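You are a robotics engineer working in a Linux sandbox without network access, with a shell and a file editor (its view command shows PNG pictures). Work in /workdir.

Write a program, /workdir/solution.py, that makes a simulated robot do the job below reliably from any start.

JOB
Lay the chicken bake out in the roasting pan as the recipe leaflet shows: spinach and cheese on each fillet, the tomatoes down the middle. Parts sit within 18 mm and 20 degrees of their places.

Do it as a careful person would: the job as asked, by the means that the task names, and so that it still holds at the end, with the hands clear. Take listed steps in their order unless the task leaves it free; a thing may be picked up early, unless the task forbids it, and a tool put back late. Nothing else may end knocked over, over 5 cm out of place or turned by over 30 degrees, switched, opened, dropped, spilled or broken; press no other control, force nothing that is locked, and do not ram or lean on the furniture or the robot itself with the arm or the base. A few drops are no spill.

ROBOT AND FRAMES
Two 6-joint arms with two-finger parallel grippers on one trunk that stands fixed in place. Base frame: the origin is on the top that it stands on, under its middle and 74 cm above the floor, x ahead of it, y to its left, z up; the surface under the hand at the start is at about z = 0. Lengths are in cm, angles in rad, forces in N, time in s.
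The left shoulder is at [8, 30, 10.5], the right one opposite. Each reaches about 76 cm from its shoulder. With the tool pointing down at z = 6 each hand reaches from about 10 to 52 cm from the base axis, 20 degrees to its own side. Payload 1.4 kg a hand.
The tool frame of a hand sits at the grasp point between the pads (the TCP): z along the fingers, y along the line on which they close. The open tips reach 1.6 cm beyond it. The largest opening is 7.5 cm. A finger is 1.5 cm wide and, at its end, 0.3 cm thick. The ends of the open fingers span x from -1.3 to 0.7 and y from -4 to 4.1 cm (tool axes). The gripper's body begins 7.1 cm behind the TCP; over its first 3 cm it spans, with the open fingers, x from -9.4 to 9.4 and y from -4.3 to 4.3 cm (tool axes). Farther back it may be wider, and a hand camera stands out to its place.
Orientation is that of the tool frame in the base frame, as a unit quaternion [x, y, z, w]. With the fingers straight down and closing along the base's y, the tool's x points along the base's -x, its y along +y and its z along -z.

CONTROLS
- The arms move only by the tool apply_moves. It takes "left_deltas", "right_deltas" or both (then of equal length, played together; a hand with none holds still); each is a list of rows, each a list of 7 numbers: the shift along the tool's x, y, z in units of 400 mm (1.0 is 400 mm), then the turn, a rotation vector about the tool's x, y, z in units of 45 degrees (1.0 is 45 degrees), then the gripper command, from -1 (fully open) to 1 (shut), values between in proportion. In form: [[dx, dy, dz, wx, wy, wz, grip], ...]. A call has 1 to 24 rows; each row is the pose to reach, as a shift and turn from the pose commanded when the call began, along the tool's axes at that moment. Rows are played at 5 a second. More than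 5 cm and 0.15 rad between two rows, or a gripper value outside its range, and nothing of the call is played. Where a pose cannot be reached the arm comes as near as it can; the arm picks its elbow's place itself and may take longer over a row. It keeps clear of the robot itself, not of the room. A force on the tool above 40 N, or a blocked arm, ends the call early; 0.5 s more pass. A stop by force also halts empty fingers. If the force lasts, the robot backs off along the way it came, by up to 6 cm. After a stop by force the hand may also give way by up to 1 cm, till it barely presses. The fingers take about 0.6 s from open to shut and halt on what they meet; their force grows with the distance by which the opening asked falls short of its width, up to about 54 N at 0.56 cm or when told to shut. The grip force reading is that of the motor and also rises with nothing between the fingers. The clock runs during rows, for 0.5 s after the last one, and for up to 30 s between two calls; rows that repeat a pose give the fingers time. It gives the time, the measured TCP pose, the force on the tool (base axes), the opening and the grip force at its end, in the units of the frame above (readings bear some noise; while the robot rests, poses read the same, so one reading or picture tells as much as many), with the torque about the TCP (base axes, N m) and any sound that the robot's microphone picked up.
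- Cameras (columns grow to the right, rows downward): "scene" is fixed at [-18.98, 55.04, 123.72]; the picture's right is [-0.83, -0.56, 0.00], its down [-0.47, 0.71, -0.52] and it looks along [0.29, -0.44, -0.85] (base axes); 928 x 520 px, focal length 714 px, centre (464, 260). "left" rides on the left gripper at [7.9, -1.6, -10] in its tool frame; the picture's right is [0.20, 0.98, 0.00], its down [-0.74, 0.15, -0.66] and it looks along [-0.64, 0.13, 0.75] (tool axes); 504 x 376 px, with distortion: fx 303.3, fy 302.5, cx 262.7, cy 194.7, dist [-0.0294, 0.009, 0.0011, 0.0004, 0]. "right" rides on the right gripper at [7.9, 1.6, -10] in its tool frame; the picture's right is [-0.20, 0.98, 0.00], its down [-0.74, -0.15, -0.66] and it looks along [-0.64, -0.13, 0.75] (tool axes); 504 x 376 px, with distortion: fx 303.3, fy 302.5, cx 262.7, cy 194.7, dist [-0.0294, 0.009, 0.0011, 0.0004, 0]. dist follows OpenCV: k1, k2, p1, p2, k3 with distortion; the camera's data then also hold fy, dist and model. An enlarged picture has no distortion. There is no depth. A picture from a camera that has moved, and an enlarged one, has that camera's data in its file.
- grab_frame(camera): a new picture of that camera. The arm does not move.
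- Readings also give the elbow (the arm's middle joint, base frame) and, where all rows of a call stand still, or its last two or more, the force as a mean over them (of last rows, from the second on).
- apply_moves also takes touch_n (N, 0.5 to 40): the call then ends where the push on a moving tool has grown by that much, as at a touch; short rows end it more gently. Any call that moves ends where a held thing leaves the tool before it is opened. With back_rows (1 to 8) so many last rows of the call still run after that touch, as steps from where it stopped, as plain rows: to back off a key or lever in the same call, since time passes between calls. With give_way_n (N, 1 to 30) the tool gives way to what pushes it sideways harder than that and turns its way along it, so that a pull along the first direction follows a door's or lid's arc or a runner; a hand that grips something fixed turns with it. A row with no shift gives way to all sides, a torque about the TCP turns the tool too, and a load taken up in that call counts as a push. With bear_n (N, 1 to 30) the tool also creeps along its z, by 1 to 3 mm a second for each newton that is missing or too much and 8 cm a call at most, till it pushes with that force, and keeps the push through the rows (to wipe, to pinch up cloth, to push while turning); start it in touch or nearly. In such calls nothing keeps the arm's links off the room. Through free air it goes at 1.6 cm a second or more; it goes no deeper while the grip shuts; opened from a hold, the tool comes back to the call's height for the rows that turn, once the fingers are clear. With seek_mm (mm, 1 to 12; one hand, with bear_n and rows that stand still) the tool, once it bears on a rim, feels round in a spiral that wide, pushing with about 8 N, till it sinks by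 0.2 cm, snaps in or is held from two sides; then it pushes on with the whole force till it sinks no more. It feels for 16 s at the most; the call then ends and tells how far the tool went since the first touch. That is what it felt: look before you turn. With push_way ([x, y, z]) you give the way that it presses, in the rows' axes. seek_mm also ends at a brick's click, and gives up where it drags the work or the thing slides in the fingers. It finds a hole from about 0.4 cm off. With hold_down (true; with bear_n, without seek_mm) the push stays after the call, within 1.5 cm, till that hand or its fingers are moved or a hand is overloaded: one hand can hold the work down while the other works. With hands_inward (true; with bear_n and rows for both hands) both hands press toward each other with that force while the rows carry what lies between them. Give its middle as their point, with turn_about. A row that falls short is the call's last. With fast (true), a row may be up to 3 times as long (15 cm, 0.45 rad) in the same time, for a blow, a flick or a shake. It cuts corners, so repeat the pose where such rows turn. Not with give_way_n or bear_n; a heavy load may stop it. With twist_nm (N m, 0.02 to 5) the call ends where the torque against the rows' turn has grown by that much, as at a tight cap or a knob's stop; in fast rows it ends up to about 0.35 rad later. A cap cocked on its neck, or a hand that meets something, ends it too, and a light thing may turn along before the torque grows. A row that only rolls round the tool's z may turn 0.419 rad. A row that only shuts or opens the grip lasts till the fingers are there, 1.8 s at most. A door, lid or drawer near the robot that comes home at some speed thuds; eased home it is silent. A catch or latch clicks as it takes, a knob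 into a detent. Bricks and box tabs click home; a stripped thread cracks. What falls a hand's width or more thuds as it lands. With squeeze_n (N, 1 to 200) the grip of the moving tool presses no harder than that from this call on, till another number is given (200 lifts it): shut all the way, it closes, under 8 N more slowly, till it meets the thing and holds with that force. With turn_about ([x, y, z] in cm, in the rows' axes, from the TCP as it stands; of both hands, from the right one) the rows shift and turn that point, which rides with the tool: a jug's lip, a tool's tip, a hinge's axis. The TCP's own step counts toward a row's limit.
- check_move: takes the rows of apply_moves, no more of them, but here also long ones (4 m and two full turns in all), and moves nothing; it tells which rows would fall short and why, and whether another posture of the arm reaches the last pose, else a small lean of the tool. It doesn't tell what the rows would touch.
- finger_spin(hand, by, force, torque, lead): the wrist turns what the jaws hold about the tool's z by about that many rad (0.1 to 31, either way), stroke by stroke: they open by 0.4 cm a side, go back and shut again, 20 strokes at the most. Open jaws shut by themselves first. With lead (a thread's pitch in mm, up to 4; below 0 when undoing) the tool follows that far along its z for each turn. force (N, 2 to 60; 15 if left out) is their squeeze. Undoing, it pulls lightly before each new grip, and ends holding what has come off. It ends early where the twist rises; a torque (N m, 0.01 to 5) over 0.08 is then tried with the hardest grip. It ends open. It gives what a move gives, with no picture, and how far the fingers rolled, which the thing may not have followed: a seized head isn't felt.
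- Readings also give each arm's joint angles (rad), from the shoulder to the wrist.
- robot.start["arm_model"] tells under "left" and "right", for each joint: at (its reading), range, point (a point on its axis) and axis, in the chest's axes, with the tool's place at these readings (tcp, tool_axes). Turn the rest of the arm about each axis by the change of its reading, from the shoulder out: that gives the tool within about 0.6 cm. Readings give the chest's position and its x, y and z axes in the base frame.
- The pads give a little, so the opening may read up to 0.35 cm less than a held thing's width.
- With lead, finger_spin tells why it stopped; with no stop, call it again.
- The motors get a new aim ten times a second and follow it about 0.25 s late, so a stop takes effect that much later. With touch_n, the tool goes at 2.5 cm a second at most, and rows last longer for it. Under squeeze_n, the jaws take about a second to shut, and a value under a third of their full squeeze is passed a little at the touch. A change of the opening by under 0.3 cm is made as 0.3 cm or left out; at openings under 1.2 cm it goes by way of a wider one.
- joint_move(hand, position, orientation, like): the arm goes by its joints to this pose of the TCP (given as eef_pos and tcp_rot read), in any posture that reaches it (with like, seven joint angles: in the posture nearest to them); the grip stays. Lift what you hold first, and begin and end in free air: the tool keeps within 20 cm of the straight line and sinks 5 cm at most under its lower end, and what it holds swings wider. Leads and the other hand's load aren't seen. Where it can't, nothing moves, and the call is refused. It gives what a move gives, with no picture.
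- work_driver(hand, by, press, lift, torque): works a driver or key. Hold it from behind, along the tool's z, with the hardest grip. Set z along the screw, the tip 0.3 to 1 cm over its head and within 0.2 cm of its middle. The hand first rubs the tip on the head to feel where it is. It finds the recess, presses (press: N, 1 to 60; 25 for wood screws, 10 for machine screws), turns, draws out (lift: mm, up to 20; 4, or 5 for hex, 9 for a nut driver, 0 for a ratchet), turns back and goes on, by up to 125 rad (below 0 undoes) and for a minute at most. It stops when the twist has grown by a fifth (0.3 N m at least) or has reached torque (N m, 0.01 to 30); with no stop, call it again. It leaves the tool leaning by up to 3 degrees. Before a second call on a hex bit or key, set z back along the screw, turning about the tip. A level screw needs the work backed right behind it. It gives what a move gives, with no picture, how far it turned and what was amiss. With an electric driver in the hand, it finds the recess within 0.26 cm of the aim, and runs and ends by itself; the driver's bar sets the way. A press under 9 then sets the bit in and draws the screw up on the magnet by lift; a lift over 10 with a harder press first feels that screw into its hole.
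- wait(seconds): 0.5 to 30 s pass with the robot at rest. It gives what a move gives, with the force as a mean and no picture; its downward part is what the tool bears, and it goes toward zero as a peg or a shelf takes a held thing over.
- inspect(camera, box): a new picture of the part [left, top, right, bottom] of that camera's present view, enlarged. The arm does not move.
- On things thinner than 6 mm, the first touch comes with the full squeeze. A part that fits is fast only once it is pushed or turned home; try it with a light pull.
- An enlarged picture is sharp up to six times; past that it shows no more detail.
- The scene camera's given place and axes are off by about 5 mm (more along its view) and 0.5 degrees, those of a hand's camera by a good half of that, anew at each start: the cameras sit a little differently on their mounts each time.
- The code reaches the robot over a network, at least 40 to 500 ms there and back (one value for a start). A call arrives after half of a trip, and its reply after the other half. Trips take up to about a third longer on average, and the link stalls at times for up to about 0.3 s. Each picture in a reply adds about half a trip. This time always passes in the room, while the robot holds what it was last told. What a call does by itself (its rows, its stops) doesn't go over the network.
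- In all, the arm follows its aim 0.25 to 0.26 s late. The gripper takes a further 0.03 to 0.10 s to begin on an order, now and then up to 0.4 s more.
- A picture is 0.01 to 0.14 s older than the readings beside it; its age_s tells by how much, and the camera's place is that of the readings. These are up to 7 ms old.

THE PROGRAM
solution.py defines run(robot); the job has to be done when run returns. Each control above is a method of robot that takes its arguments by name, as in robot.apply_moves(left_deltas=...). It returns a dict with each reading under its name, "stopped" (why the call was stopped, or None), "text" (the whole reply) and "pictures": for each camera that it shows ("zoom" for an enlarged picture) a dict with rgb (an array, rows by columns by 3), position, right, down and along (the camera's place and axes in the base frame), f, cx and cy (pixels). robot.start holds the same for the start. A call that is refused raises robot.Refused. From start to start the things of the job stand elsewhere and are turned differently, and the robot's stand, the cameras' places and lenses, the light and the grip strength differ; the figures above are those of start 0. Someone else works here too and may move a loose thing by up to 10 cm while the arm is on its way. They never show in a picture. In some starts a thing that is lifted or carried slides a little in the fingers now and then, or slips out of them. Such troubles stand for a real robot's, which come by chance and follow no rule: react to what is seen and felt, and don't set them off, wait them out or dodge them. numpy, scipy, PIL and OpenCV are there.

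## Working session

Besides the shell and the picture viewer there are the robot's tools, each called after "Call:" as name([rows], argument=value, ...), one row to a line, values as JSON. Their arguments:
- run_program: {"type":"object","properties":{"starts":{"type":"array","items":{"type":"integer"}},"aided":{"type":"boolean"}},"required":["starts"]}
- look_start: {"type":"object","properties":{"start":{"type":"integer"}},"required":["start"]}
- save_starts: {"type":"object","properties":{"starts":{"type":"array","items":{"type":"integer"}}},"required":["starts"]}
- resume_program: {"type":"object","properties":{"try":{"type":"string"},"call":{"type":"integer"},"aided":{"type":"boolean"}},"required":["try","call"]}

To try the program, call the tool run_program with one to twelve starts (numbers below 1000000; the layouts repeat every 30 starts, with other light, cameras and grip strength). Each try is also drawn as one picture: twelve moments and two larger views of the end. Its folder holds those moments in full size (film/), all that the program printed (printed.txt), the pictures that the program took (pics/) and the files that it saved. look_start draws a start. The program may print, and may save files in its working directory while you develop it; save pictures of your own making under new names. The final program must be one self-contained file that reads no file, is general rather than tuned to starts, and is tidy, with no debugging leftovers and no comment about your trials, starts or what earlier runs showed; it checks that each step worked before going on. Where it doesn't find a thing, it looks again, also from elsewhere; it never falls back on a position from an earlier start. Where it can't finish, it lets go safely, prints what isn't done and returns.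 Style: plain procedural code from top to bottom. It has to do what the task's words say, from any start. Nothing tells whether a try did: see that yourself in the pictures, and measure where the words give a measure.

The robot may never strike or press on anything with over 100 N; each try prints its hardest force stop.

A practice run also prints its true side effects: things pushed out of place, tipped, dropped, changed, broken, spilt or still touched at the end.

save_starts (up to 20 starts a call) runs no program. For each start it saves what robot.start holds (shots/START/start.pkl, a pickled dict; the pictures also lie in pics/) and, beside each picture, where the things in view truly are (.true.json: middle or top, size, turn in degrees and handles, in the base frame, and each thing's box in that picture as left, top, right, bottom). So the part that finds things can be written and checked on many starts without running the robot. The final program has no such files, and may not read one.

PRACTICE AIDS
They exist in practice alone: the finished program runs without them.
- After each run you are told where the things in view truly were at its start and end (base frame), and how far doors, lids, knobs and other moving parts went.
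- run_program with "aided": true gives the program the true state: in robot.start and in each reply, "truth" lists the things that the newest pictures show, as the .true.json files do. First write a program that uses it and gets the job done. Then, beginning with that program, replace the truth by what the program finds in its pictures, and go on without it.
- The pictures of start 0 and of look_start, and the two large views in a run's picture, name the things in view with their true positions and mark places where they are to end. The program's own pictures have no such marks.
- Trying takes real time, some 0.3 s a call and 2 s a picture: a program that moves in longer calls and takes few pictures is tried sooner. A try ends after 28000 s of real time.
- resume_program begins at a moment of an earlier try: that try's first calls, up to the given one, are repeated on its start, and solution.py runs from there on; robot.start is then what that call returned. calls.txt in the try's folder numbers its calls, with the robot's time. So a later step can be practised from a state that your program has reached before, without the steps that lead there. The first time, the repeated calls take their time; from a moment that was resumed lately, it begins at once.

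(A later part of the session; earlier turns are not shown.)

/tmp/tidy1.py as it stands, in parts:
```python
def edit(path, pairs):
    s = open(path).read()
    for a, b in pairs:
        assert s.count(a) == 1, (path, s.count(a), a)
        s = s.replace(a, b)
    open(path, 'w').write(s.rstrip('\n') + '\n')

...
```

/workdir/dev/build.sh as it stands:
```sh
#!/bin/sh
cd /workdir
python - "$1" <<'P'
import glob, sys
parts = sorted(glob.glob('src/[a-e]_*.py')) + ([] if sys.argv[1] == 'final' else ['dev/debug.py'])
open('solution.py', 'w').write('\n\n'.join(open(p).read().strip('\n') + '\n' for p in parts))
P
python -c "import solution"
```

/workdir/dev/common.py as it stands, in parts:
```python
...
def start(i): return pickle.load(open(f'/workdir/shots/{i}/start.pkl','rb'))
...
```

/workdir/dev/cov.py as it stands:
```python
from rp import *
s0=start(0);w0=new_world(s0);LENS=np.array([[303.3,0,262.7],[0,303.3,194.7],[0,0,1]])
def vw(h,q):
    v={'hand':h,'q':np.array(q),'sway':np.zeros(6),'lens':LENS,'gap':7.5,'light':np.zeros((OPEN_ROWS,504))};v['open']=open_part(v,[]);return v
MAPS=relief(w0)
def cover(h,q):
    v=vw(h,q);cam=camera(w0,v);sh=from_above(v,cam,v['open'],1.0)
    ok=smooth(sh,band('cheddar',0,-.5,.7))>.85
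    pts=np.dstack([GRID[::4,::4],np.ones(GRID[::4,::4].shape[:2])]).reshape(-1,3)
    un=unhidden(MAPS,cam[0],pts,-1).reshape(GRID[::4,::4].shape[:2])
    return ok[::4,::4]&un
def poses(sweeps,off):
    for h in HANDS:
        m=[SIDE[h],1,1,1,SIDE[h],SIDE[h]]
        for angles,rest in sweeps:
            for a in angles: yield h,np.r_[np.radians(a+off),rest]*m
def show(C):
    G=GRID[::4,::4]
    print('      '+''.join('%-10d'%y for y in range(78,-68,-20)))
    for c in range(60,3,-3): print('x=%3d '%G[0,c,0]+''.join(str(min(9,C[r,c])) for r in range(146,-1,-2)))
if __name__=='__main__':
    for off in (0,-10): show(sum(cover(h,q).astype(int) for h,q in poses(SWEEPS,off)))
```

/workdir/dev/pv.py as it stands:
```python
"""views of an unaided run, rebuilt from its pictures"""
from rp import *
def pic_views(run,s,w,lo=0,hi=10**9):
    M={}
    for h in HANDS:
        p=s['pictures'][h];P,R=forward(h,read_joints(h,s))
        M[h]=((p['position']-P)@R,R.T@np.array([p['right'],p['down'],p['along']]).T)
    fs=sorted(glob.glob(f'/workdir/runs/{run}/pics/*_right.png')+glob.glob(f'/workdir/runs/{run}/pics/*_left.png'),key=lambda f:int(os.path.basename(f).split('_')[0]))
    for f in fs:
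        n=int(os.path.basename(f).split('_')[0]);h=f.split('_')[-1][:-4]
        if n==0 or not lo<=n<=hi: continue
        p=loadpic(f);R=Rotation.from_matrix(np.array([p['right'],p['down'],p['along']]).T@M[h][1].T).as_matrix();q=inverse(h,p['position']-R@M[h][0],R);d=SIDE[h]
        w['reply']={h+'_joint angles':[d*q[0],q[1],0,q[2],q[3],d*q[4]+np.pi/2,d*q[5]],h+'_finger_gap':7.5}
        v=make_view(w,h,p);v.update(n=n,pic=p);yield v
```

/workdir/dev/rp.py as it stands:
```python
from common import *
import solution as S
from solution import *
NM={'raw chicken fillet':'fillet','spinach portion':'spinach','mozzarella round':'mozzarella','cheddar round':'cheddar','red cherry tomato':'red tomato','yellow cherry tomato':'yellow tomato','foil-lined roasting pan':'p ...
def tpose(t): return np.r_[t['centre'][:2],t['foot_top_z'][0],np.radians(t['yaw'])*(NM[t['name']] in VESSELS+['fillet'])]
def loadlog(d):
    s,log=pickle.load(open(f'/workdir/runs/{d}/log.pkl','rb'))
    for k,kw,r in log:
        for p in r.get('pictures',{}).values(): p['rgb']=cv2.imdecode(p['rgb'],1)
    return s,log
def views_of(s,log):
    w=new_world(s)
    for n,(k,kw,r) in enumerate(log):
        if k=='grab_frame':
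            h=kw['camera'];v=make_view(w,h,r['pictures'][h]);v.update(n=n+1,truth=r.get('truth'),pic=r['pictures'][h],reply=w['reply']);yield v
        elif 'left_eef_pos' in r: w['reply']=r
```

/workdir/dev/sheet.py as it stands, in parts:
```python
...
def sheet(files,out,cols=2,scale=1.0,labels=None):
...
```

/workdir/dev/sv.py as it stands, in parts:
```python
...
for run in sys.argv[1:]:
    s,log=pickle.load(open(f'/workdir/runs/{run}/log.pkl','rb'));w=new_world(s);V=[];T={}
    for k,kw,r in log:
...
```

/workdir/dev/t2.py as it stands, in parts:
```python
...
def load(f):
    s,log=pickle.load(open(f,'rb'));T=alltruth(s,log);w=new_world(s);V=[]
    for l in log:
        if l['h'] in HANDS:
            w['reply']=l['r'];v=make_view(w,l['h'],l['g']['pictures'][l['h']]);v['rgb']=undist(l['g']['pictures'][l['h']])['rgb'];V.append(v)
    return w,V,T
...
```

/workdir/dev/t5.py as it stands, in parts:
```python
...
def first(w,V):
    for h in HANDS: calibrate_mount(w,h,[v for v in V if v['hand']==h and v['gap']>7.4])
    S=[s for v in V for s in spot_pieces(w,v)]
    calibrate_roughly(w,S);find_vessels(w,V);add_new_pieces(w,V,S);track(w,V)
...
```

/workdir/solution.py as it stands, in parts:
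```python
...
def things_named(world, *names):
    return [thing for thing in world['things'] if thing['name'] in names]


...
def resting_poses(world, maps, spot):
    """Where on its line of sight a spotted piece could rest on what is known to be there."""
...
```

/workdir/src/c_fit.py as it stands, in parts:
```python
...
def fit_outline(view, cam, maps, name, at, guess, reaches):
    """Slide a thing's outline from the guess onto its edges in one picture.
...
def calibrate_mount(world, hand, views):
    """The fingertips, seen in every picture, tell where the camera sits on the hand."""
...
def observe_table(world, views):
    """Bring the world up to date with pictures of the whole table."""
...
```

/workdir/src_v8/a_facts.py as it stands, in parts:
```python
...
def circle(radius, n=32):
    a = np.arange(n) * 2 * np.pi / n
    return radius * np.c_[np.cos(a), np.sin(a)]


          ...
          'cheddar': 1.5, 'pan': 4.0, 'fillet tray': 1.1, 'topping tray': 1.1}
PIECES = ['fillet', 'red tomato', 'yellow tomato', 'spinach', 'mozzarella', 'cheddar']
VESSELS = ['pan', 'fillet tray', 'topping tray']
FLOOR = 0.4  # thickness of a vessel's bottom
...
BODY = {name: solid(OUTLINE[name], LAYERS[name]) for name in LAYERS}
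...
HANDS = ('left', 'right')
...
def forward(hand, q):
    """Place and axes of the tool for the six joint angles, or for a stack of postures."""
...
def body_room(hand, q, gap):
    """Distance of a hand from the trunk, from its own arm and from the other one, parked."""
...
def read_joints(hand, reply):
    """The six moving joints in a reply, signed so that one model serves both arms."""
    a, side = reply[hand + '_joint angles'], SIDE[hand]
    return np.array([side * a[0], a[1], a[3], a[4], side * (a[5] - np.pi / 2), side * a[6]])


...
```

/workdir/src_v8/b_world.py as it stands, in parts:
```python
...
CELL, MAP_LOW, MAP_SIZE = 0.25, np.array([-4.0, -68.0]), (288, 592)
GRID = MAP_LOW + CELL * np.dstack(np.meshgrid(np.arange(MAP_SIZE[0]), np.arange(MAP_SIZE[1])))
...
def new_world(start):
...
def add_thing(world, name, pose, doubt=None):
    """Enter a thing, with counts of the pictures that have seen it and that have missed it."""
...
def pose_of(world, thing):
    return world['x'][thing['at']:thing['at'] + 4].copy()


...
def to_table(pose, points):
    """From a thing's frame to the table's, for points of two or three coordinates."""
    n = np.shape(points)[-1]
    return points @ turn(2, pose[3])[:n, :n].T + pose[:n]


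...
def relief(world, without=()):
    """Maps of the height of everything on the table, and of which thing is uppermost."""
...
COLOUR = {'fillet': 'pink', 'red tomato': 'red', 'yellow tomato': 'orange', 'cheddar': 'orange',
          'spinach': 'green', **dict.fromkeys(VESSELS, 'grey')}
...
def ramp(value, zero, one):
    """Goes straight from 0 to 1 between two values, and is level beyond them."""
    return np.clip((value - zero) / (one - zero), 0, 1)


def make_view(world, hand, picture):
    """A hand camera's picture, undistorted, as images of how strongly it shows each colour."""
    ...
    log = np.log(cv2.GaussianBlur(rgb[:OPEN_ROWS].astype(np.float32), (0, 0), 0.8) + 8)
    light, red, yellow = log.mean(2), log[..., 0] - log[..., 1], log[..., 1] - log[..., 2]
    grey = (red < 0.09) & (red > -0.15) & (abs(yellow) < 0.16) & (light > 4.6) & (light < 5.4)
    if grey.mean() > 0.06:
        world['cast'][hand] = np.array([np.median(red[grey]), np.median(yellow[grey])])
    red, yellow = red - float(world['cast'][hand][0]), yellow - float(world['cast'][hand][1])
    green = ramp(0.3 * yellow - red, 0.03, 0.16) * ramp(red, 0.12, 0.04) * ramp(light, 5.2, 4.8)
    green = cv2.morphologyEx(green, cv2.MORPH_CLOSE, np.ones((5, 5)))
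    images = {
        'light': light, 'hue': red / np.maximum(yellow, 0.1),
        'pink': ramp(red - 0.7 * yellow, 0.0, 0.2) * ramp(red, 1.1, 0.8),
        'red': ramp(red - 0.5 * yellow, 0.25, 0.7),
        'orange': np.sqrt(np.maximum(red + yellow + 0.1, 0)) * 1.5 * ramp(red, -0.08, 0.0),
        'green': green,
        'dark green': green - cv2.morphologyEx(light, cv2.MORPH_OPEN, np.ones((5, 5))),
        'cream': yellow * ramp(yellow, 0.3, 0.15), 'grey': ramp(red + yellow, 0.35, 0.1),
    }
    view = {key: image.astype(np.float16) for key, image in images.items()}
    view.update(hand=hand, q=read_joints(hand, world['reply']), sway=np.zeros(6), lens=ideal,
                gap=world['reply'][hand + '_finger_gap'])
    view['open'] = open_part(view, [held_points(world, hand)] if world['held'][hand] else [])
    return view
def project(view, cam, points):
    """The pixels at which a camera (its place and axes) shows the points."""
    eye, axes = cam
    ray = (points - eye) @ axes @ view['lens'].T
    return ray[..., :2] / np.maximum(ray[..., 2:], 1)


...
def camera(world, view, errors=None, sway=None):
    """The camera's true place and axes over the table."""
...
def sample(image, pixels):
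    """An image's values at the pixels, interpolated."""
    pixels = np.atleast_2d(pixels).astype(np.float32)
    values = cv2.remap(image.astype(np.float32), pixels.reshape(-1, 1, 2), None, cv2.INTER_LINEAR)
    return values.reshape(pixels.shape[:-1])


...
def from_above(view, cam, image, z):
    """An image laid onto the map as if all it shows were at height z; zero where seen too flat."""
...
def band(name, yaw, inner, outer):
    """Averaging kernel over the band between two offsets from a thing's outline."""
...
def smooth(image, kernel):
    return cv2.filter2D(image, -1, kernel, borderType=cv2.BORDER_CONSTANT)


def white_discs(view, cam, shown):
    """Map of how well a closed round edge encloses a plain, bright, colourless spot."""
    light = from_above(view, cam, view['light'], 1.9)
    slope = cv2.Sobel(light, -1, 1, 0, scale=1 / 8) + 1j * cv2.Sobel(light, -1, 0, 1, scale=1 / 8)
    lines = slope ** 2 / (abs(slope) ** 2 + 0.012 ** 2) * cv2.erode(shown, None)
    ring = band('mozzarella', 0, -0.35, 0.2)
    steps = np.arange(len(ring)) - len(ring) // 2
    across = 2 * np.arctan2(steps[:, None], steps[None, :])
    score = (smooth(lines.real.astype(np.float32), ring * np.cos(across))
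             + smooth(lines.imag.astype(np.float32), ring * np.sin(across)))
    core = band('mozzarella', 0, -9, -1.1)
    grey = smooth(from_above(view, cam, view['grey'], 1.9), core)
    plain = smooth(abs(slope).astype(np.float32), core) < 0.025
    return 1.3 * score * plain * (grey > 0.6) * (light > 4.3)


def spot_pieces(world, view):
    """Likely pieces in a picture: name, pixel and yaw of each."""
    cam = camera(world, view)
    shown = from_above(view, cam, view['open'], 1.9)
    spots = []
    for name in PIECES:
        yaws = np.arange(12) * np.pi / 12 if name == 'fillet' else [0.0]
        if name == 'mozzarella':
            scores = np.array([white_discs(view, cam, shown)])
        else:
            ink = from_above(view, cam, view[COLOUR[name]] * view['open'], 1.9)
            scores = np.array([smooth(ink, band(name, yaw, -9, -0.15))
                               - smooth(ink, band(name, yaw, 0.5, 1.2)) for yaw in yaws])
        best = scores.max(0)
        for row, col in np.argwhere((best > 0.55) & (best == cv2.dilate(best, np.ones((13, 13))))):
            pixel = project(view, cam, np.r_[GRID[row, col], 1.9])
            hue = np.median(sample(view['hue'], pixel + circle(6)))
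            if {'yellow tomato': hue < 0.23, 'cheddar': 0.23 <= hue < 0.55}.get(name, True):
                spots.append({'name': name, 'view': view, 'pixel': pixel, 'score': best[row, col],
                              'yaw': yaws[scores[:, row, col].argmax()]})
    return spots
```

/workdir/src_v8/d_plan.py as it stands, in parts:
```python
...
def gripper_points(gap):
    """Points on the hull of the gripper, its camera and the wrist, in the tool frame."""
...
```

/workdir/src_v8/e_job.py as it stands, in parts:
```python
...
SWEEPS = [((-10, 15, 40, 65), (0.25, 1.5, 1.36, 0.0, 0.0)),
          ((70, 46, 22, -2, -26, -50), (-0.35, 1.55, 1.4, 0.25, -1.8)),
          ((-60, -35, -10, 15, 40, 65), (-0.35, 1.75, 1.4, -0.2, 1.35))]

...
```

```bash
cd /workdir/dev && python - <<'E'
from cov import *
G=GRID[::4,::4];r=np.linalg.norm(G-[6,-30],axis=2)
reg=(G[...,0]>=3)&(G[...,0]<=26)&(G[...,1]<-32)&(G[...,1]>-64)&(r>8.5)&(MAPS[0][::4,::4]==0)
def ev(S):
    out=[]
    for o in (0,-10,6,-5):
        C=sum(cover(h,q).astype(int) for h,q in poses(S,o));out.append('%.2f/%.2f'%((C[reg]<2).mean(),(C[reg]<3).mean()))
    return out
S3=((-85,-60,-35,-10,15,40,65),SWEEPS[2][1])
opts={'old':SWEEPS,
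'a':SWEEPS+[((-20,-40,-60,-80),(-.16,1.65,1.4,.2,1.3))],
'b':SWEEPS[:2]+[S3,((-20,-40,-60,-80),(-.16,1.65,1.4,.2,1.3))],
'c':SWEEPS[:2]+[S3,((-10,-30,-50,-70),(-.35,1.75,1.4,.25,1.3))],
'd':SWEEPS[:2]+[S3,((0,-20,-40,-60,-80),(-.35,1.75,1.4,.25,1.35))],
'e':SWEEPS[:2]+[S3,((0,-20,-40,-60,-80),(-.35,1.85,1.4,.15,.8))],
'f':SWEEPS[:2]+[S3,((-15,-35,-55,-75),(-.25,1.6,1.4,.3,1.65))],
}
for k,S in opts.items(): print(k,ev(S))
show(sum(cover(h,q).astype(int) for h,q in poses(opts['d'],0)))
for h,q in poses(opts['d'][2:],-10):
    if h=='right':
        p,R=forward(h,q);pts=gripper_points(7.5)@R.T+p;print(p,pts.min(0),body_room(h,q,7.5).round(1))
E
```

```text
old ['0.36/0.59', '0.23/0.52', '0.42/0.59', '0.29/0.57']
a ['0.01/0.05', '0.00/0.06', '0.04/0.10', '0.00/0.06']
b ['0.00/0.02', '0.00/0.04', '0.00/0.05', '0.00/0.03']
c ['0.00/0.01', '0.00/0.04', '0.00/0.03', '0.00/0.03']
d ['0.00/0.00', '0.00/0.01', '0.00/0.01', '0.00/0.01']
e ['0.00/0.02', '0.00/0.02', '0.00/0.03', '0.00/0.02']
f ['0.00/0.03', '0.00/0.03', '0.01/0.06', '0.00/0.03']
      78        58        38        18        -2        -22       -42       -62       
x= 56 00011222233433345655643333656565545555445555545565666333346656543334332220
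x= 53 10002222334433356665554335566667655556464655556756666533455566653334433220
x= 50 11001223344443356776654445678766756778646877556667886544356676653344443320
x= 47 22211222445566445777775555677687777788989887777776886554577778544555544220
x= 44 22232224444455656788887667897987888899999998888678799766788897656555444420
x= 41 22233223455665656789987879998987889999989999988788899978789987656566554320
x= 38 22333332456667776889977777797699999999989999999996797777779988677766664230
x= 35 22333344667787777667777665778778999999989999999877877566778776777788766440
x= 32 22444455567777856666665345557777899999999999998777655544566666658887765550
x= 29 12333344556765677644455544566567799999999999998775664445544456777657655440
x= 26 12233345555555446665445555666577678999999999986765665555544566644555555440
x= 23 22454455554555534566653466576667766779999987667756665654556554435555455550
x= 20 22346677665555666554545565666666655677768776556656565554545455666555566770
x= 17 22244556666457666766444445675676655556656655556665676565655656555754666650
x= 14 23344445555656655666443212444776554545646545455666443434446756556656555540
x= 11 12223444454666665534310000123344556555444555655433333000234446556666554440
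x=  8 13223443333465434333200000111223443344323443344443211000023464434464333440
x=  5 23334544444444443432200000111122222222202222222222111000013354444444344440
x=  2 11244444433444433222100001111112222210000012222221111100012243344444334440
[ 11.49 -53.38  23.53] [ -1.08 -58.84  20.48] 14.4
[ 20.86 -48.87  23.53] [  6.03 -57.38  20.48] 14.4
[ 27.44 -40.82  23.53] [ 11.72 -50.8   20.48] 14.4
[ 30.01 -30.74  23.53] [ 16.35 -41.06  20.48] 14.4
[ 28.07 -20.53  23.53] [ 17.69 -34.26  20.48] 14.4
[ 22.   -12.09  23.53] [ 10.85 -27.63  20.48] 14.3
[12.93 -7.   23.53] [  2.07 -22.24  20.48] 5.1
[ 29.04 -34.02  21.9 ] [ 18.16 -41.08  19.11] 14.1
[ 26.28 -41.66  21.9 ] [ 16.32 -48.73  19.11] 14.1
[ 21.07 -47.89  21.9 ] [ 10.55 -55.18  19.11] 14.1
[ 14.04 -51.97  21.9 ] [  4.23 -58.59  19.11] 14.1
[  6.05 -53.39  21.9 ] [ -2.04 -58.56  19.11] 14.1
```

```bash
cd /workdir/dev && ls ../runs/*/log.pkl | grep "01[2-9]_" | tr '\n' ' ' | sed 's|../runs/||g;s|/log.pkl||g'; cat > mkds.py <<'E'
from pv import *
for run in sys.argv[1:]:
    s,log=pickle.load(open(f'/workdir/runs/{run}/log.pkl','rb'));w=new_world(s);V=[];D=[];n=0
    for c,(k,kw,r) in enumerate(log,1):
        if k=='grab_frame':
            h=kw['camera'];png=r['pictures'][h];p=dict(png,rgb=cv2.imdecode(png['rgb'],1));n+=1
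            if n<=32:
                V.append(make_view(w,h,p))
            D.append({'n':c,'hand':h,'pic':png,'reply':{a:w['reply'][a] for a in (h+'_joint angles',h+'_finger_gap')},'cast':w['cast'][h],'survey':n<=32,
                      'truth':[(NM[t['name']],tpose(t)) for t in r.get('truth') or [] if t['name'] in NM]})
        elif 'left_eef_pos' in r: w['reply']=r
    del log
    for h in HANDS: calibrate_mount(w,h,[v for v in V if v['hand']==h])
    observe_table(w,V);del V
    w['reply']=None
    pickle.dump((w,D),open(f'/tmp/ds/{run}.pkl','wb'));print(run,len(D),len(w['things']),flush=True)
E
mkdir -p /tmp/ds; R=$(ls ../runs/01[6-9]_*/log.pkl | sed 's|../runs/||g;s|/log.pkl||g'); A=$(echo "$R" | awk 'NR%2'); B=$(echo "$R" | awk 'NR%2==0'); (python mkds.py $A > /tmp/a.txt 2>&1 & python mkds.py $B > /tmp/b.txt 2>&1; wait); cat /tmp/a.txt /tmp/b.txt | tr '\n' ';'
```

```text
012_start0 012_start2 012_start4 012_start9 016_start11 016_start14 016_start19 016_start2 016_start4 016_start9 017_start0 017_start10 017_start13 017_start7 018_start1 018_start12 018_start3 018_start5 018_start6 018_start8 019_start15 019_start16 019_start17 019_start18 019_start32 019_start44 016_start11 178 19;016_start19 154 19;016_start4 151 19;017_start0 154 19;017_start13 154 19;018_start1 155 19;018_start3 160 19;018_start6 181 17;019_start15 190 19;019_start17 146 19;019_start32 154 19;016_start14 187 19;016_start2 187 19;016_start9 178 19;017_start10 152 19;017_start7 144 19;018_start12 165 19;018_start5 157 19;018_start8 149 19;019_start16 157 19;019_start18 150 19;019_start44 188 19;
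```

```bash
cd /workdir/dev && head -c 900 ../runs/018_start6/trace.txt; echo; grep -n "SURVEY" ../runs/018_start6/trace.txt | cut -c1-60; cat > st.py <<'E'
from pv import *
def items(run):
    w,D=pickle.load(open(f'/tmp/ds/{run}.pkl','rb'))
    for d in D:
        h=d['hand']
        if d['reply'][h+'_finger_gap']<5.0: continue
        w['reply']=d['reply'];w['cast'][h]=d['cast'];yield w,d
def view(w,d):
    p=dict(d['pic'],rgb=cv2.imdecode(d['pic']['rgb'],1));v=make_view(w,d['hand'],p);v['rgb']=cv2.undistort(p['rgb'],np.array([[p['f'],0,p['cx']],[0,p.get('fy',p['f']),p['cy']],[0,0,1]]),np.array(p.get('dist',np.zeros(5)),float),None,v['lens']);return v
RUNS=[os.path.basename(f)[:-4] for f in sorted(glob.glob('/tmp/ds/*.pkl'))]
NOTHING=np.zeros((2,MAP_SIZE[1],MAP_SIZE[0]))
E
python - <<'E'
from st import *
rows=[];crops=[]
for run in RUNS:
    for w,d in items(run):
        T=[(n,p) for n,p in d['truth'] if n in('cheddar','yellow tomato') and p[2]<.2]
        if not T: continue
        v=view(w,d);cam=camera(w,v)
        for n,X in T:
            f=fit_outline(v,cam,NOTHING,n,-1,X,(10,6,4))
            if f['shown']<.8: continue
            c=to_table(f['pose'],np.array([0,0,1.4]));px=project(v,cam,c)
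            ins=project(v,cam,c+np.c_[circle(.9),np.zeros(32)]);out=project(v,cam,c+np.c_[circle(3.0),np.zeros(32)])
            ok=sample(v['open'],out)>.9
            ri=np.median([sample(v['rgb'][...,k],ins) for k in range(3)],1);ro=np.median([sample(v['rgb'][...,k],out[ok]) for k in range(3)],1)
            rows.append((run,d['n'],n,ri,ro,np.median(sample(v['orange'],ins)),np.median(sample(v['orange'],out[ok])),np.median(sample(v['hue'],ins)),f['share'],d['survey']))
            crops.append(cv2.getRectSubPix(v['rgb'],(110,110),tuple(map(float,px)))[:,:,::-1])
pickle.dump(rows,open('/tmp/rows.pkl','wb'))
o=np.argsort([r[5]-r[6] for r in rows]);print(len(rows),np.percentile([r[5]-r[6] for r in rows],[5,25,50,75,95]),np.percentile([r[8] for r in rows],[2,5,25,50]))
for k in o[:24]: r=rows[k];print(r[0],r[1],r[2][:4],r[3].round(),r[4].round(),'%.2f %.2f hue %.2f share %.2f'%r[5:9],r[9])
sheet([crops[k] for k in list(o[:36])+list(o[-12:])],'/tmp/cr.png',12)
E
```

```text
SURVEY call 155 n 14 pan 29.0 -2.7 0.0 -173 (15/0); fille 34.5 24.3 -0.1 -86 (15/0); toppi 37.2 -37.8 -0.0 -90 (12/0); fille 41.6 20.3 0.4 -172 (7/0); fille 41.0 29.3 0.4 -0 (7/0); fille 27.4 28.3 0.5 8 (5/0); fille 28.0 19.3 0.4 -180 (7/0); red t 33.8 -45.0 0.4 (5/0); yello 47.2 -45.0 0.4 (7/0); yello 40.5 -45.0 0.4 (6/0); spina 40.5 -30.6 0.4 (9/0); spina 47.2 -30.6 0.4 (6/0); spina 27.2 -30.6 0.4 (7/0); spina 33.8 -30.6 0.4 (7/0); mozza 47.2 -38.0 0.4 (6/0); mozza 37.7 -38.8 0.4 (6/0); chedd 27.4 -41.6 0.4 (6/0) leaflet [53.5 -6.5  0.   0. ] [-0.3 -0.  -0.2  0.4 -0.4 -4.5] [ 0.  -0.3  0.1  1.3 -0.7  0.5]
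LEG call 155 t 196.8 fillet [41.65 20.29  0.38  3.29] -> [36.13 -7.33  0.4  -3.01] left tilt 15 cant 0 rise 0.3 ('fillet', (-6.5, 5.5))
  lower True calls 3 miss [ 0.01  0.01 -0.03] aim dz 0.03 force [1.8, -0.2, 1.8] gap 7.2 q [-0.27  0.35  1.81  0.74 -0.1  -0.32] self 18.5
  pick Tru
1:SURVEY call 155 n 14 pan 29.0 -2.7 0.0 -173 (15/0); fille 
43:SURVEY call 700 n 16 pan 28.9 -2.7 0.1 -173 (13/0); fille
89:SURVEY call 1256 n 16 pan 28.9 -2.7 0.1 -173 (18/0); fill
128 [0.16 0.4  0.55 0.64 0.78] [0.57 0.68 0.89 1.  ]
018_start6 667 ched [254. 254. 186.] [255. 230. 175.] 0.18 0.79 hue -0.33 share 0.52 False
018_start6 678 ched [254. 247. 140.] [250. 208. 149.] 0.68 0.94 hue -0.07 share 0.75 False
018_start5 141 ched [238. 200. 132.] [180. 144.  90.] 1.15 1.23 hue 0.41 share 0.57 True
019_start18 921 ched [254. 218. 127.] [216. 176. 115.] 1.16 1.05 hue 0.25 share 0.93 False
016_start11 362 ched [254. 225. 133.] [208. 177. 128.] 1.25 1.10 hue 0.23 share 0.75 False
016_start2 1112 ched [255. 232. 128.] [203. 176. 122.] 1.28 1.12 hue 0.18 share 0.96 False
016_start19 975 ched [243. 218. 137.] [220. 195. 148.] 1.20 1.04 hue 0.26 share 0.79 False
016_start11 1019 ched [255. 237. 141.] [239. 209. 157.] 1.21 1.03 hue 0.14 share 1.00 False
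019_start17 145 ched [224. 209. 130.] [198. 180. 139.] 1.23 1.04 hue 0.24 share 0.46 True
019_start18 533 ched [255. 214. 106.] [194. 167. 108.] 1.31 1.09 hue 0.22 share 0.71 False
016_start11 154 ched [255. 234. 117.] [230. 200. 141.] 1.36 1.13 hue 0.13 share 0.61 True
019_start18 542 ched [255. 210. 101.] [199. 166. 110.] 1.34 1.09 hue 0.24 share 0.68 False
016_start11 1011 ched [255. 230. 130.] [239. 210. 159.] 1.27 1.02 hue 0.20 share 1.00 False
016_start11 146 ched [255. 226. 126.] [230. 200. 149.] 1.27 1.02 hue 0.21 share 0.68 True
019_start15 476 ched [224. 205. 127.] [204. 185. 150.] 1.25 1.00 hue 0.23 share 0.68 False
016_start2 1104 ched [254. 224. 127.] [221. 198. 147.] 1.31 1.05 hue 0.29 share 0.86 False
016_start9 458 ched [251. 212. 126.] [216. 185. 142.] 1.28 1.03 hue 0.36 share 0.57 False
016_start4 148 ched [240. 198.  99.] [203. 169. 116.] 1.43 1.16 hue 0.28 share 0.68 True
019_start18 73 ched [254. 206.  75.] [165. 137.  82.] 1.57 1.30 hue 0.19 share 0.64 True
018_start6 1061 ched [254. 220.  96.] [222. 181. 125.] 1.48 1.16 hue 0.16 share 1.00 False
018_start1 941 ched [229. 177.  80.] [186. 152.  99.] 1.44 1.11 hue 0.32 share 1.00 False
018_start8 148 ched [241. 200. 106.] [203. 173. 130.] 1.40 1.07 hue 0.29 share 0.68 True
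019_start32 935 ched [254. 217. 114.] [215. 186. 143.] 1.42 1.09 hue 0.27 share 1.00 False
018_start5 137 ched [228. 179.  75.] [181. 147.  96.] 1.58 1.24 hue 0.31 share 0.86 True
```

View /tmp/cr.png

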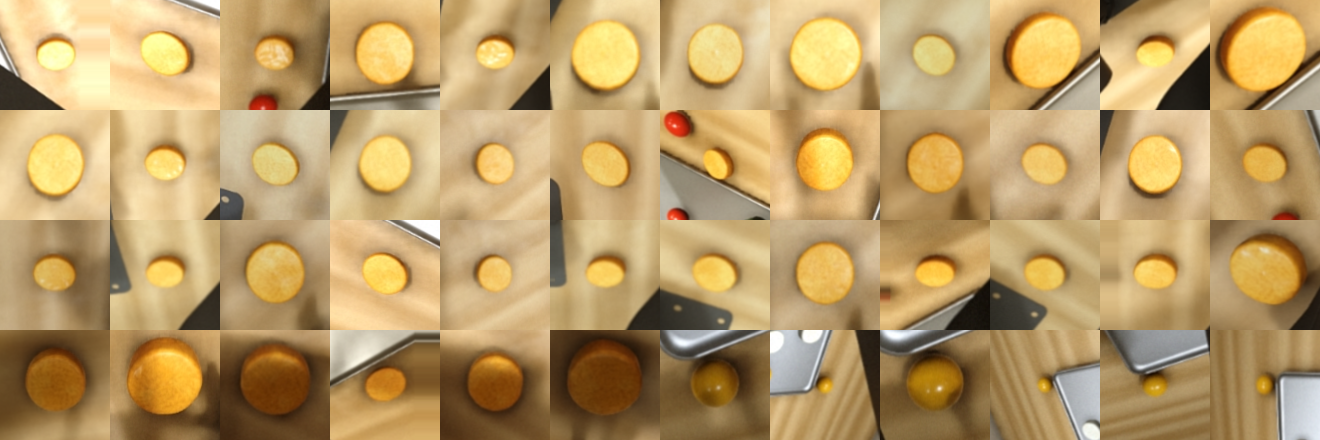

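```bash
cd /workdir && cp solution.py dev/sol_v8.py && python - <<'E'
exec(open('/tmp/tidy1.py').read().split("edit('src/a_facts.py'")[0])
edit('src/b_world.py', [
("""    images = {
        'light': light, 'hue'""", """    # Glare clips the red and pales an orange piece, which then stands out by green over blue.
    orange = (np.sqrt(np.maximum(red + yellow + 0.1, 0))
              + 0.007 * np.exp(log[..., 1]) * (1 - np.exp(-np.maximum(yellow, 0))))
    images = {
        'light': light, 'hue'"""),
("""        'orange': np.sqrt(np.maximum(red + yellow + 0.1, 0)) * 1.5 * ramp(red, -0.08, 0.0),
""", """        'orange': 1.2 * orange * np.maximum(ramp(red, -0.08, 0.0), ramp(log[..., 0], 5.4, 5.5)),
"""),
("""            scores = np.array([smooth(ink, band(name, yaw, -9, -0.15))
                               - smooth(ink, band(name, yaw, 0.5, 1.2)) for yaw in yaws])
""", """            scores = np.array([contrast(ink, shown, name, yaw) for yaw in yaws])
"""),
("""def white_discs(view, cam, shown):
""", """def contrast(ink, shown, name, yaw):
    \"\"\"Map of how much more colour there is within a piece's outline than shows round it.\"\"\"
    ring = band(name, yaw, 0.5, 1.2)
    outside = smooth(ink, ring) / np.maximum(smooth(shown, ring), 0.3)
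    return smooth(ink, band(name, yaw, -9, -0.15)) - outside


def white_discs(view, cam, shown):
"""),
("""        for row, col in np.argwhere((best > 0.55) & (best == cv2.dilate(best, np.ones((13, 13))))):
""", """        least = 0.35 if COLOUR.get(name) == 'orange' else 0.55  # the wood is orange, too
        for row, col in np.argwhere((best > least) & (best == cv2.dilate(best, np.ones((13, 13))))):
"""),
("""{'yellow tomato': hue < 0.23, 'cheddar': 0.23 <= hue < 0.55}.get(name, True):""",
 """hue < {'yellow tomato': 0.26, 'cheddar': 0.55}.get(name, np.inf):"""),
])
E
sh dev/build.sh final; cd dev; cat > ev2.py <<'E'
import sys,importlib
from st import *
M=importlib.import_module(sys.argv[1]);rows=[];false=[];hue=[];nv=0;import time;t0=time.time()
ORG=('cheddar','yellow tomato')
for run in RUNS:
    for i,(w,d) in enumerate(items(run)):
        cam=camera(w,{'hand':d['hand'],'q':read_joints(d['hand'],d['reply']),'sway':np.zeros(6)})
        wood=[p for n,p in d['truth'] if n in ORG and p[2]<.2 and np.linalg.norm(p[:2]-cam[0][:2])<1.3*cam[0][2]]
        if not wood and i%5: continue
        p=dict(d['pic'],rgb=cv2.imdecode(d['pic']['rgb'],1));v=M.make_view(w,d['hand'],p);nv+=1
        W=dict(w,things=[t for t in w['things'] if t['name'] in VESSELS]);T=[add_thing(W,n,X) for n,X in d['truth'] if n in PIECES]
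        maps=relief(W);M.PIECES=list(ORG);sp=M.spot_pieces(w,v);M.PIECES=PIECES
        for t in T:
            if t['name'] not in ORG: continue
            X=pose_of(W,t);f=M.fit_outline(v,cam,maps,t['name'],t['at'],X,(12,6,4))
            px=project(v,cam,to_table(X,BODY[t['name']])).mean(0);r=303*1.3/np.linalg.norm(X[:3]-cam[0])
            mine=[s for s in sp if np.linalg.norm(s['pixel']-px)<r]
            for s in sp:
                if np.linalg.norm(s['pixel']-px)<2*r: s['true']=t['name']
            if f['shown']<.65: continue
            surf='wood' if X[2]<.2 else 'stack' if X[2]>2 else 'vessel'
            ray=f['pose'][:3]-cam[0];e=np.linalg.norm(f['pose'][:3]+ray*(X[2]-f['pose'][2])/ray[2]-X[:3])
            rows.append((t['name'],surf,any(s['name']==t['name'] for s in mine),f['share'],e,f['pose'][2]-X[2],np.median(sample(v['hue'],px+circle(6))),run,d['n']))
        bare=relief(dict(W,things=[t for t in W['things'] if t['name'] not in ORG]))
        for s in sp:
            if s.get('true')==s['name']: continue
            fs=[(M.fit_outline(v,cam,bare,s['name'],-1,P,(10,6,4)),P[2]) for P in M.resting_poses(W,bare,s)]
            ok=[f for f,z in fs if f['shown']>.65 and f['share']>.8 and abs(f['pose'][2]-z)<1]
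            false.append((s['name'],s.get('true'),bool(ok),run,d['n'],ok[0]['pose'].round(1) if ok else None,len(d['truth'])))
print(sys.argv[1],nv,'views',round(time.time()-t0),'s')
for n in ORG:
    for su in('wood','vessel','stack'):
        R=np.array([r[2:7] for r in rows if r[:2]==(n,su)],float)
        if len(R): print(n,su,len(R),'spotted %.2f entry %.2f seen %.2f missed %.3f err med %.2f p95 %.2f dz %.2f'%(R[:,0].mean(),(R[:,0]*(R[:,1]>.8)).mean(),(R[:,1]>.68).mean(),(R[:,1]<.4).mean(),np.median(R[:,2]),np.percentile(R[:,2],95),np.median(R[:,3])),'hue',np.percentile(R[:,4],[0,2,50,98,100]))
print(Counter(f[:3] for f in false));print([f for f in false if f[2]][:14])
E
(python ev2.py sol_v8 > /tmp/a.txt 2>&1 & python ev2.py solution > /tmp/b.txt 2>&1; wait); cat /tmp/a.txt /tmp/b.txt
```

```text
sol_v8 1128 views 75 s
cheddar wood 137 spotted 0.60 entry 0.60 seen 0.91 missed 0.000 err med 0.23 p95 0.74 dz 0.31 hue [-0.33  0.12  0.28  0.39  0.58]
cheddar vessel 260 spotted 0.91 entry 0.91 seen 1.00 missed 0.000 err med 0.18 p95 0.66 dz 0.04 hue [0.06 0.15 0.29 0.4  0.52]
cheddar stack 82 spotted 0.66 entry 0.33 seen 0.56 missed 0.049 err med 0.22 p95 0.49 dz 0.28 hue [-0.63  0.    0.26  0.37  0.45]
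yellow tomato wood 6 spotted 0.83 entry 0.83 seen 1.00 missed 0.000 err med 0.80 p95 0.85 dz -0.08 hue [0.19 0.19 0.23 0.31 0.31]
yellow tomato vessel 523 spotted 0.86 entry 0.85 seen 1.00 missed 0.002 err med 0.21 p95 0.57 dz 0.00 hue [0.03 0.1  0.17 0.36 0.45]
Counter({('cheddar', None, False): 4036, ('cheddar', 'yellow tomato', False): 120, ('yellow tomato', 'cheddar', False): 43, ('yellow tomato', None, False): 24})
[]
solution 1128 views 94 s
cheddar wood 136 spotted 0.99 entry 0.98 seen 0.99 missed 0.000 err med 0.25 p95 0.76 dz 0.16 hue [-0.59  0.05  0.28  0.39  0.58]
cheddar vessel 260 spotted 1.00 entry 1.00 seen 1.00 missed 0.000 err med 0.17 p95 0.65 dz -0.08 hue [0.06 0.15 0.29 0.4  0.52]
cheddar stack 80 spotted 1.00 entry 0.79 seen 0.91 missed 0.000 err med 0.20 p95 0.45 dz 0.14 hue [-0.63  0.    0.26  0.37  0.45]
yellow tomato wood 6 spotted 1.00 entry 1.00 seen 1.00 missed 0.000 err med 0.75 p95 0.83 dz -0.11 hue [0.19 0.19 0.23 0.31 0.31]
yellow tomato vessel 521 spotted 0.92 entry 0.91 seen 1.00 missed 0.002 err med 0.21 p95 0.60 dz -0.10 hue [0.03 0.1  0.17 0.37 0.45]
Counter({('cheddar', None, False): 3944, ('cheddar', 'yellow tomato', False): 629, ('yellow tomato', None, False): 184, ('yellow tomato', 'cheddar', False): 182, ('cheddar', None, True): 30})
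[('cheddar', None, True, '016_start14', 935, array([ 40.2, -28.7,   0.9,   0. ]), 16), ('cheddar', None, True, '016_start2', 27, array([ 40.1, -26.2,   1.9,  -0. ]), 16), ('cheddar', None, True, '016_start4', 31, array([ 40.5, -16. ,   1.8,   0. ]), 16), ('cheddar', None, True, '016_start4', 444, array([ 40.5, -17.7,   1. ,   0. ]), 16), ('cheddar', None, True, '016_start4', 708, array([ 40.6, -17.4,   1. ,   0. ]), 16), ('cheddar', None, True, '016_start9', 30, array([46.4, -8.6,  1.9,  0. ]), 16), ('cheddar', None, True, '016_start9', 30, array([40.1, -6.5,  1.8,  0. ]), 16), ('cheddar', None, True, '017_start0', 140, array([ 35.2, -37.1,   1.6,   0. ]), 16), ('cheddar', None, True, '017_start0', 144, array([ 34.9, -36.9,   1.7,   0. ]), 16), ('cheddar', None, True, '017_start10', 27, array([ 40. , -28.2,   1.9,  -0. ]), 16), ('cheddar', None, True, '017_start10', 618, array([ 40.2, -29.5,   1. ,   0. ]), 16), ('cheddar', None, True, '017_start10', 753, array([ 40.2, -29.9,   1. ,   0. ]), 16), ('cheddar', None, True, '018_start1', 115, array([ 46.6, -28.1,   1.7,   0. ]), 16), ('cheddar', None, True, '018_start1', 115, array([ 41.5, -27.3,   1.7,   0. ]), 16)]
```

```bash
cd /workdir/dev && python - <<'E'
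from st import *
L={}
for run in RUNS:
    for i,(w,d) in enumerate(items(run)):
        cam=camera(w,{'hand':d['hand'],'q':read_joints(d['hand'],d['reply']),'sway':np.zeros(6)})
        wood=[p for n,p in d['truth'] if n=='cheddar' and p[2]<.2 and np.linalg.norm(p[:2]-cam[0][:2])<1.3*cam[0][2]]
        if not wood and i%3: continue
        v=view(w,d);W=dict(w,things=[]);T=[add_thing(W,n,X) for n,X in d['truth']];maps=relief(W)
        for t in T:
            n=t['name']
            if n not in('cheddar','yellow tomato','mozzarella','red tomato'): continue
            X=pose_of(W,t);f=fit_outline(v,cam,maps,n,t['at'],X,(12,6,4))
            if f['shown']<.7 or f['share']<.7: continue
            px=project(v,cam,to_table(f['pose'],BODY[n])).mean(0)+circle(6)
            L.setdefault(n,[]).append((np.median(sample(v['orange'],px)),np.median(sample(v['hue'],px))))
            if n=='cheddar' and X[2]<.2:
                out=project(v,cam,X[:3]+np.c_[circle(3.5),np.zeros(32)]);out=out[sample(v['open'],out)>.9];L.setdefault('wood',[]).append((np.median(sample(v['orange'],out)),np.median(sample(v['hue'],out))))
for n,a in L.items(): print(n,len(a),'orange',np.percentile(np.array(a)[:,0],[0,1,5,50,95,99,100]),'hue',np.percentile(np.array(a)[:,1],[0,1,50,99,100]))
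E
```

```text
red tomato 334 orange [1.02 1.17 1.52 1.75 1.93 1.96 2.01] hue [1.91 1.98 2.78 5.69 6.58]
cheddar 520 orange [0.89 1.55 1.73 2.27 2.56 2.64 2.7 ] hue [-0.06  0.02  0.28  0.43  0.51]
yellow tomato 637 orange [1.36 1.5  2.   2.62 2.94 3.03 3.14] hue [0.04 0.07 0.16 0.4  0.45]
mozzarella 612 orange [0.   0.   0.   0.48 0.75 0.82 1.09] hue [-0.73 -0.59  0.01  0.33  0.37]
wood 131 orange [1.04 1.09 1.14 1.3  1.45 1.52 1.58] hue [0.43 0.43 0.51 0.59 0.64]
```

```bash
cd /workdir && python - <<'E'
exec(open('/tmp/tidy1.py').read().split("edit('src/a_facts.py'")[0])
s=open('src/b_world.py').read();i=s.index("def spot_pieces")
s=s[:i]+'''def is_orange(view, pixel):
    """Whether a spot is more orange than wood or white cheese, yet not red."""
    orange, hue = (np.median(sample(view[image], pixel + circle(6))) for image in ('orange', 'hue'))
    return orange > 1.4 and hue < 0.55


def spot_pieces(world, view):
    """Likely pieces in a picture: name, pixel and yaw of each."""
    cam = camera(world, view)
    shown = from_above(view, cam, view['open'], 1.9)
    spots = []
    for name in PIECES:
        yaws = np.arange(12) * np.pi / 12 if name == 'fillet' else [0.0]
        if name == 'mozzarella':
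            scores = np.array([white_discs(view, cam, shown)])
        else:
            ink = from_above(view, cam, view[COLOUR[name]] * view['open'], 1.9)
            scores = np.array([contrast(ink, shown, name, yaw) for yaw in yaws])
        best, orange = scores.max(0), COLOUR.get(name) == 'orange'
        peaks = (best > (0.35 if orange else 0.55)) & (best == cv2.dilate(best, np.ones((13, 13))))
        for row, col in np.argwhere(peaks):
            pixel = project(view, cam, np.r_[GRID[row, col], 1.9])
            if not orange or is_orange(view, pixel):
                spots.append({'name': name, 'view': view, 'pixel': pixel, 'score': best[row, col],
                              'yaw': yaws[scores[:, row, col].argmax()]})
    return spots
'''
open('src/b_world.py','w').write(s)
edit('src/e_job.py', [("""          ((-60, -35, -10, 15, 40, 65), (-0.35, 1.75, 1.4, -0.2, 1.35))]""",
"""          ((-85, -60, -35, -10, 15, 40, 65), (-0.35, 1.75, 1.4, -0.2, 1.35)),
          ((0, -20, -40, -60, -80), (-0.35, 1.75, 1.4, 0.25, 1.35))]""")])
E
sh dev/build.sh final; cd dev; (python ev2.py solution > /tmp/b.txt 2>&1 & python sv.py 018_start6 016_start11 016_start14 016_start2 016_start9 016_start4 017_start10 017_start0 019_start17 019_start18 018_start5 018_start8 > /tmp/a.txt 2>&1; wait); cat /tmp/b.txt; sed 's/array//g;s/np.float64//g' /tmp/a.txt | cut -c1-330
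```

```text
solution 1128 views 110 s
cheddar wood 136 spotted 0.98 entry 0.98 seen 0.99 missed 0.000 err med 0.25 p95 0.76 dz 0.16 hue [-0.59  0.05  0.28  0.39  0.58]
cheddar vessel 260 spotted 1.00 entry 1.00 seen 1.00 missed 0.000 err med 0.17 p95 0.65 dz -0.08 hue [0.06 0.15 0.29 0.4  0.52]
cheddar stack 80 spotted 0.99 entry 0.79 seen 0.91 missed 0.000 err med 0.20 p95 0.45 dz 0.14 hue [-0.63  0.    0.26  0.37  0.45]
yellow tomato wood 6 spotted 1.00 entry 1.00 seen 1.00 missed 0.000 err med 0.75 p95 0.83 dz -0.11 hue [0.19 0.19 0.23 0.31 0.31]
yellow tomato vessel 521 spotted 1.00 entry 0.99 seen 1.00 missed 0.002 err med 0.21 p95 0.60 dz -0.10 hue [0.03 0.1  0.17 0.37 0.45]
Counter({('yellow tomato', None, False): 1656, ('cheddar', None, False): 1444, ('yellow tomato', 'cheddar', False): 646, ('cheddar', 'yellow tomato', False): 615, ('yellow tomato', 'cheddar', True): 2})
[('yellow tomato', 'cheddar', True, '018_start1', 31, array([ 16.2, -25.2,   0. ,  -0. ]), 16), ('yellow tomato', 'cheddar', True, '018_start5', 30, array([ 18.3, -28.7,  -0. ,  -0. ]), 16)]
018_start6 {} {'red tomato': 1} 18 err 0.28 [('fillet tray', ([34.4, 24.3, -0. , -1.5]), 99), ('topping tray', ([ 37.2, -37.8,  -0. ,  -1.6]), 99)] minseen 5 25s 291 MB
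016_start11 {} {} 19 err 0.18 [('fillet tray', ([33.9, 33.6, -0.1, -1.7]), 99), ('topping tray', ([ 37.3, -27.7,  -0. ,  -1.6]), 99), ('red tomato', ([ 27.2, -34.9,   0.4,   0. ]), (6.7))] minseen 3 24s 295 MB
016_start14 {} {} 19 err 0.13 [('fillet tray', ([36.5, 33.7, -0.1, -1.5]), 99), ('topping tray', ([ 37.4, -27.5,  -0. ,  -1.6]), 99), ('red tomato', ([ 13.4, -36.8,  -0. ,  -0. ]), (20.6))] minseen 4 26s 300 MB
016_start2 {} {} 19 err 0.13 [('fillet tray', ([32.8, 32.1, -0.1, -1.3]), 99), ('topping tray', ([ 37.3, -27.6,  -0.1,  -1.6]), 99), ('red tomato', ([ 27.3, -34.8,   0.4,   0. ]), (5.6))] minseen 4 28s 300 MB
016_start9 {} {} 19 err 0.26 [('fillet tray', ([37.1, 52.2, -0.1, -1.6]), 99), ('topping tray', ([37. , -7.5, -0.1, -1.6]), 99), ('red tomato', ([  9.6, -17.1,   0.1,  -0. ]), (24.4))] minseen 4 24s 300 MB
016_start4 {} {} 19 err 0.14 [('fillet tray', ([34.1, 46.3, -0.1, -1.3]), 99), ('topping tray', ([ 37.4, -17.4,  -0.1,  -1.6]), 99)] minseen 3 24s 300 MB
017_start10 {} {} 19 err 0.10 [('fillet tray', ([32.6, 35. , -0.1, -1.6]), 99), ('topping tray', ([ 37.3, -27.5,  -0. ,  -1.6]), 99), ('red tomato', ([ 18.3, -36.9,   0. ,  -0. ]), (15.8))] minseen 4 23s 300 MB
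017_start0 {} {} 19 err 0.28 [] minseen 3 23s 300 MB
019_start17 {} {} 19 err 0.14 [('fillet tray', ([33.1, 56.3, -0. , -1.3]), 99), ('topping tray', ([37.2, -7.5, -0. , -1.6]), 99), ('red tomato', ([ 24.5, -18. ,   0.4,  -0. ]), (10.0))] minseen 3 23s 300 MB
019_start18 {} {} 19 err 0.16 [('fillet tray', ([34.2, 39.9, -0.1, -1.4]), 99), ('topping tray', ([ 37.3, -22.6,  -0.1,  -1.6]), 99)] minseen 4 22s 300 MB
018_start5 {} {} 19 err 0.06 [('fillet tray', ([33.6, 34.7, -0.1, -1.3]), 99), ('topping tray', ([ 37.3, -27.5,  -0. ,  -1.6]), 99), ('red tomato', ([ 17.1, -36. ,  -0. ,  -0. ]), (16.8))] minseen 4 22s 300 MB
018_start8 {} {} 19 err 0.22 [('fillet tray', ([34. , 52.6, -0. , -1.6]), 99), ('topping tray', ([37.2, -7.6, -0. , -1.6]), 99), ('red tomato', ([ 27.1, -14.9,   0.4,   0. ]), (6.8))] minseen 3 23s 300 MB
```

```bash
cd /workdir && python - <<'E'
exec(open('/tmp/tidy1.py').read().split("edit('src/a_facts.py'")[0])
edit('src/a_facts.py', [("""PIECES = ['fillet', 'red tomato', 'yellow tomato', 'spinach', 'mozzarella', 'cheddar']
""", """# Pieces are looked for in this order: from the bottom of a stack up, and the larger orange one first.
PIECES = ['fillet', 'spinach', 'mozzarella', 'cheddar', 'red tomato', 'yellow tomato']
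""".replace("Pieces are looked for in this order: from the bottom of a stack up, and the larger orange one first.", "Pieces are looked for in this order: from a stack's bottom up, and the larger orange one first."))])
E
sh dev/build.sh final; grep -n '.\{101,\}' solution.py; sed -n 43p runs/018_start6/trace.txt | tr ';' '\n' | grep "red\|ched"; cd dev; cat > sv2.py <<'E'
from pv import *
s=start(20);w=new_world(s);V=list(pic_views('020_start20',s,w,0,180))
for h in HANDS: calibrate_mount(w,h,[v for v in V if v['hand']==h])
observe_table(w,V);print(Counter(t['name'] for t in w['things']),[(pose_of(w,t),t['seen']) for t in things_named(w,'cheddar')])
E
python sv2.py; python - <<'E'
from cov import *
C=[sum(cover(h,q).astype(int) for h,q in poses(SWEEPS,o)) for o in (0,-10,6,-5)]
show(np.min(C,0))
E
```

```text
 chedd 27.4 -41.6 0.4 (3/0)
 red t 38.7 -1.4 0.3 (9/0)
 red t 10.9 -44.5 -0.0 (2/0)
 chedd 18.4 -37.9 -0.0 (3/0) leaflet [53.  -6.5  0.   0. ] [-0.3  0.5 -0.9  0.7 -0.4 -4.6] [ 0.1  0.3 -0.4  1.5 -0.7  0.5]
Counter({'fillet': 4, 'spinach': 4, 'mozzarella': 2, 'red tomato': 2, 'yellow tomato': 2, 'pan': 1, 'fillet tray': 1, 'topping tray': 1, 'cheddar': 1}) [(array([ 33.85, -37.77,   0.44,  -0.  ]), np.int64(8))]
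      78        58        38        18        -2        -22       -42       -62       
x= 56 00010022222333333333333333444333444444343544445333444333333333333333222220
x= 53 00001001133333333333334334445444455555464555554444544433433333333333332100
x= 50 01001211223333343454444445554445556546646645555554455544344454343333322110
x= 47 00111222233334445544455555655566767656767656766665556554554445544433332220
x= 44 00022223233455656564556666676667777788666787777665677666655455656554332320
x= 41 01222223345565656676667767688776878897787799778677776667766676656565543320
x= 38 11122332455656666775777777777699988988888889889996777777777577666656554230
x= 35 12223334555776677666665555577778999999989999999877775555566666677677555430
x= 32 01222334455677655556433344556777889999999999998777655444335655556677554430
x= 29 12223334555555444444432234445546788899999998887645544422234444445555554430
x= 26 12233345555455444333333323445555567769999967765555544223333333444554555440
x= 23 22233445554544434544333333443455556665686566655553333332333444434445455540
x= 20 12333455544544444444443333344544455545566545554444442232243444444445455540
x= 17 12223444544455555555444344344444434444646444434434344445554444555554445440
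x= 14 11223444445456655564332212333444332334424433344433443333445554555554544440
x= 11 12223444333455554433310000122233322222222222223333332000234444454554333440
x=  8 12223443333444434333200000111222222221000122222222211000023364434444333440
x=  5 11223443333444333332100000111112222111000111222221111000012354343444333440
x=  2 11223333322343332212100001111111111110000011112111111100012242334443223330
```

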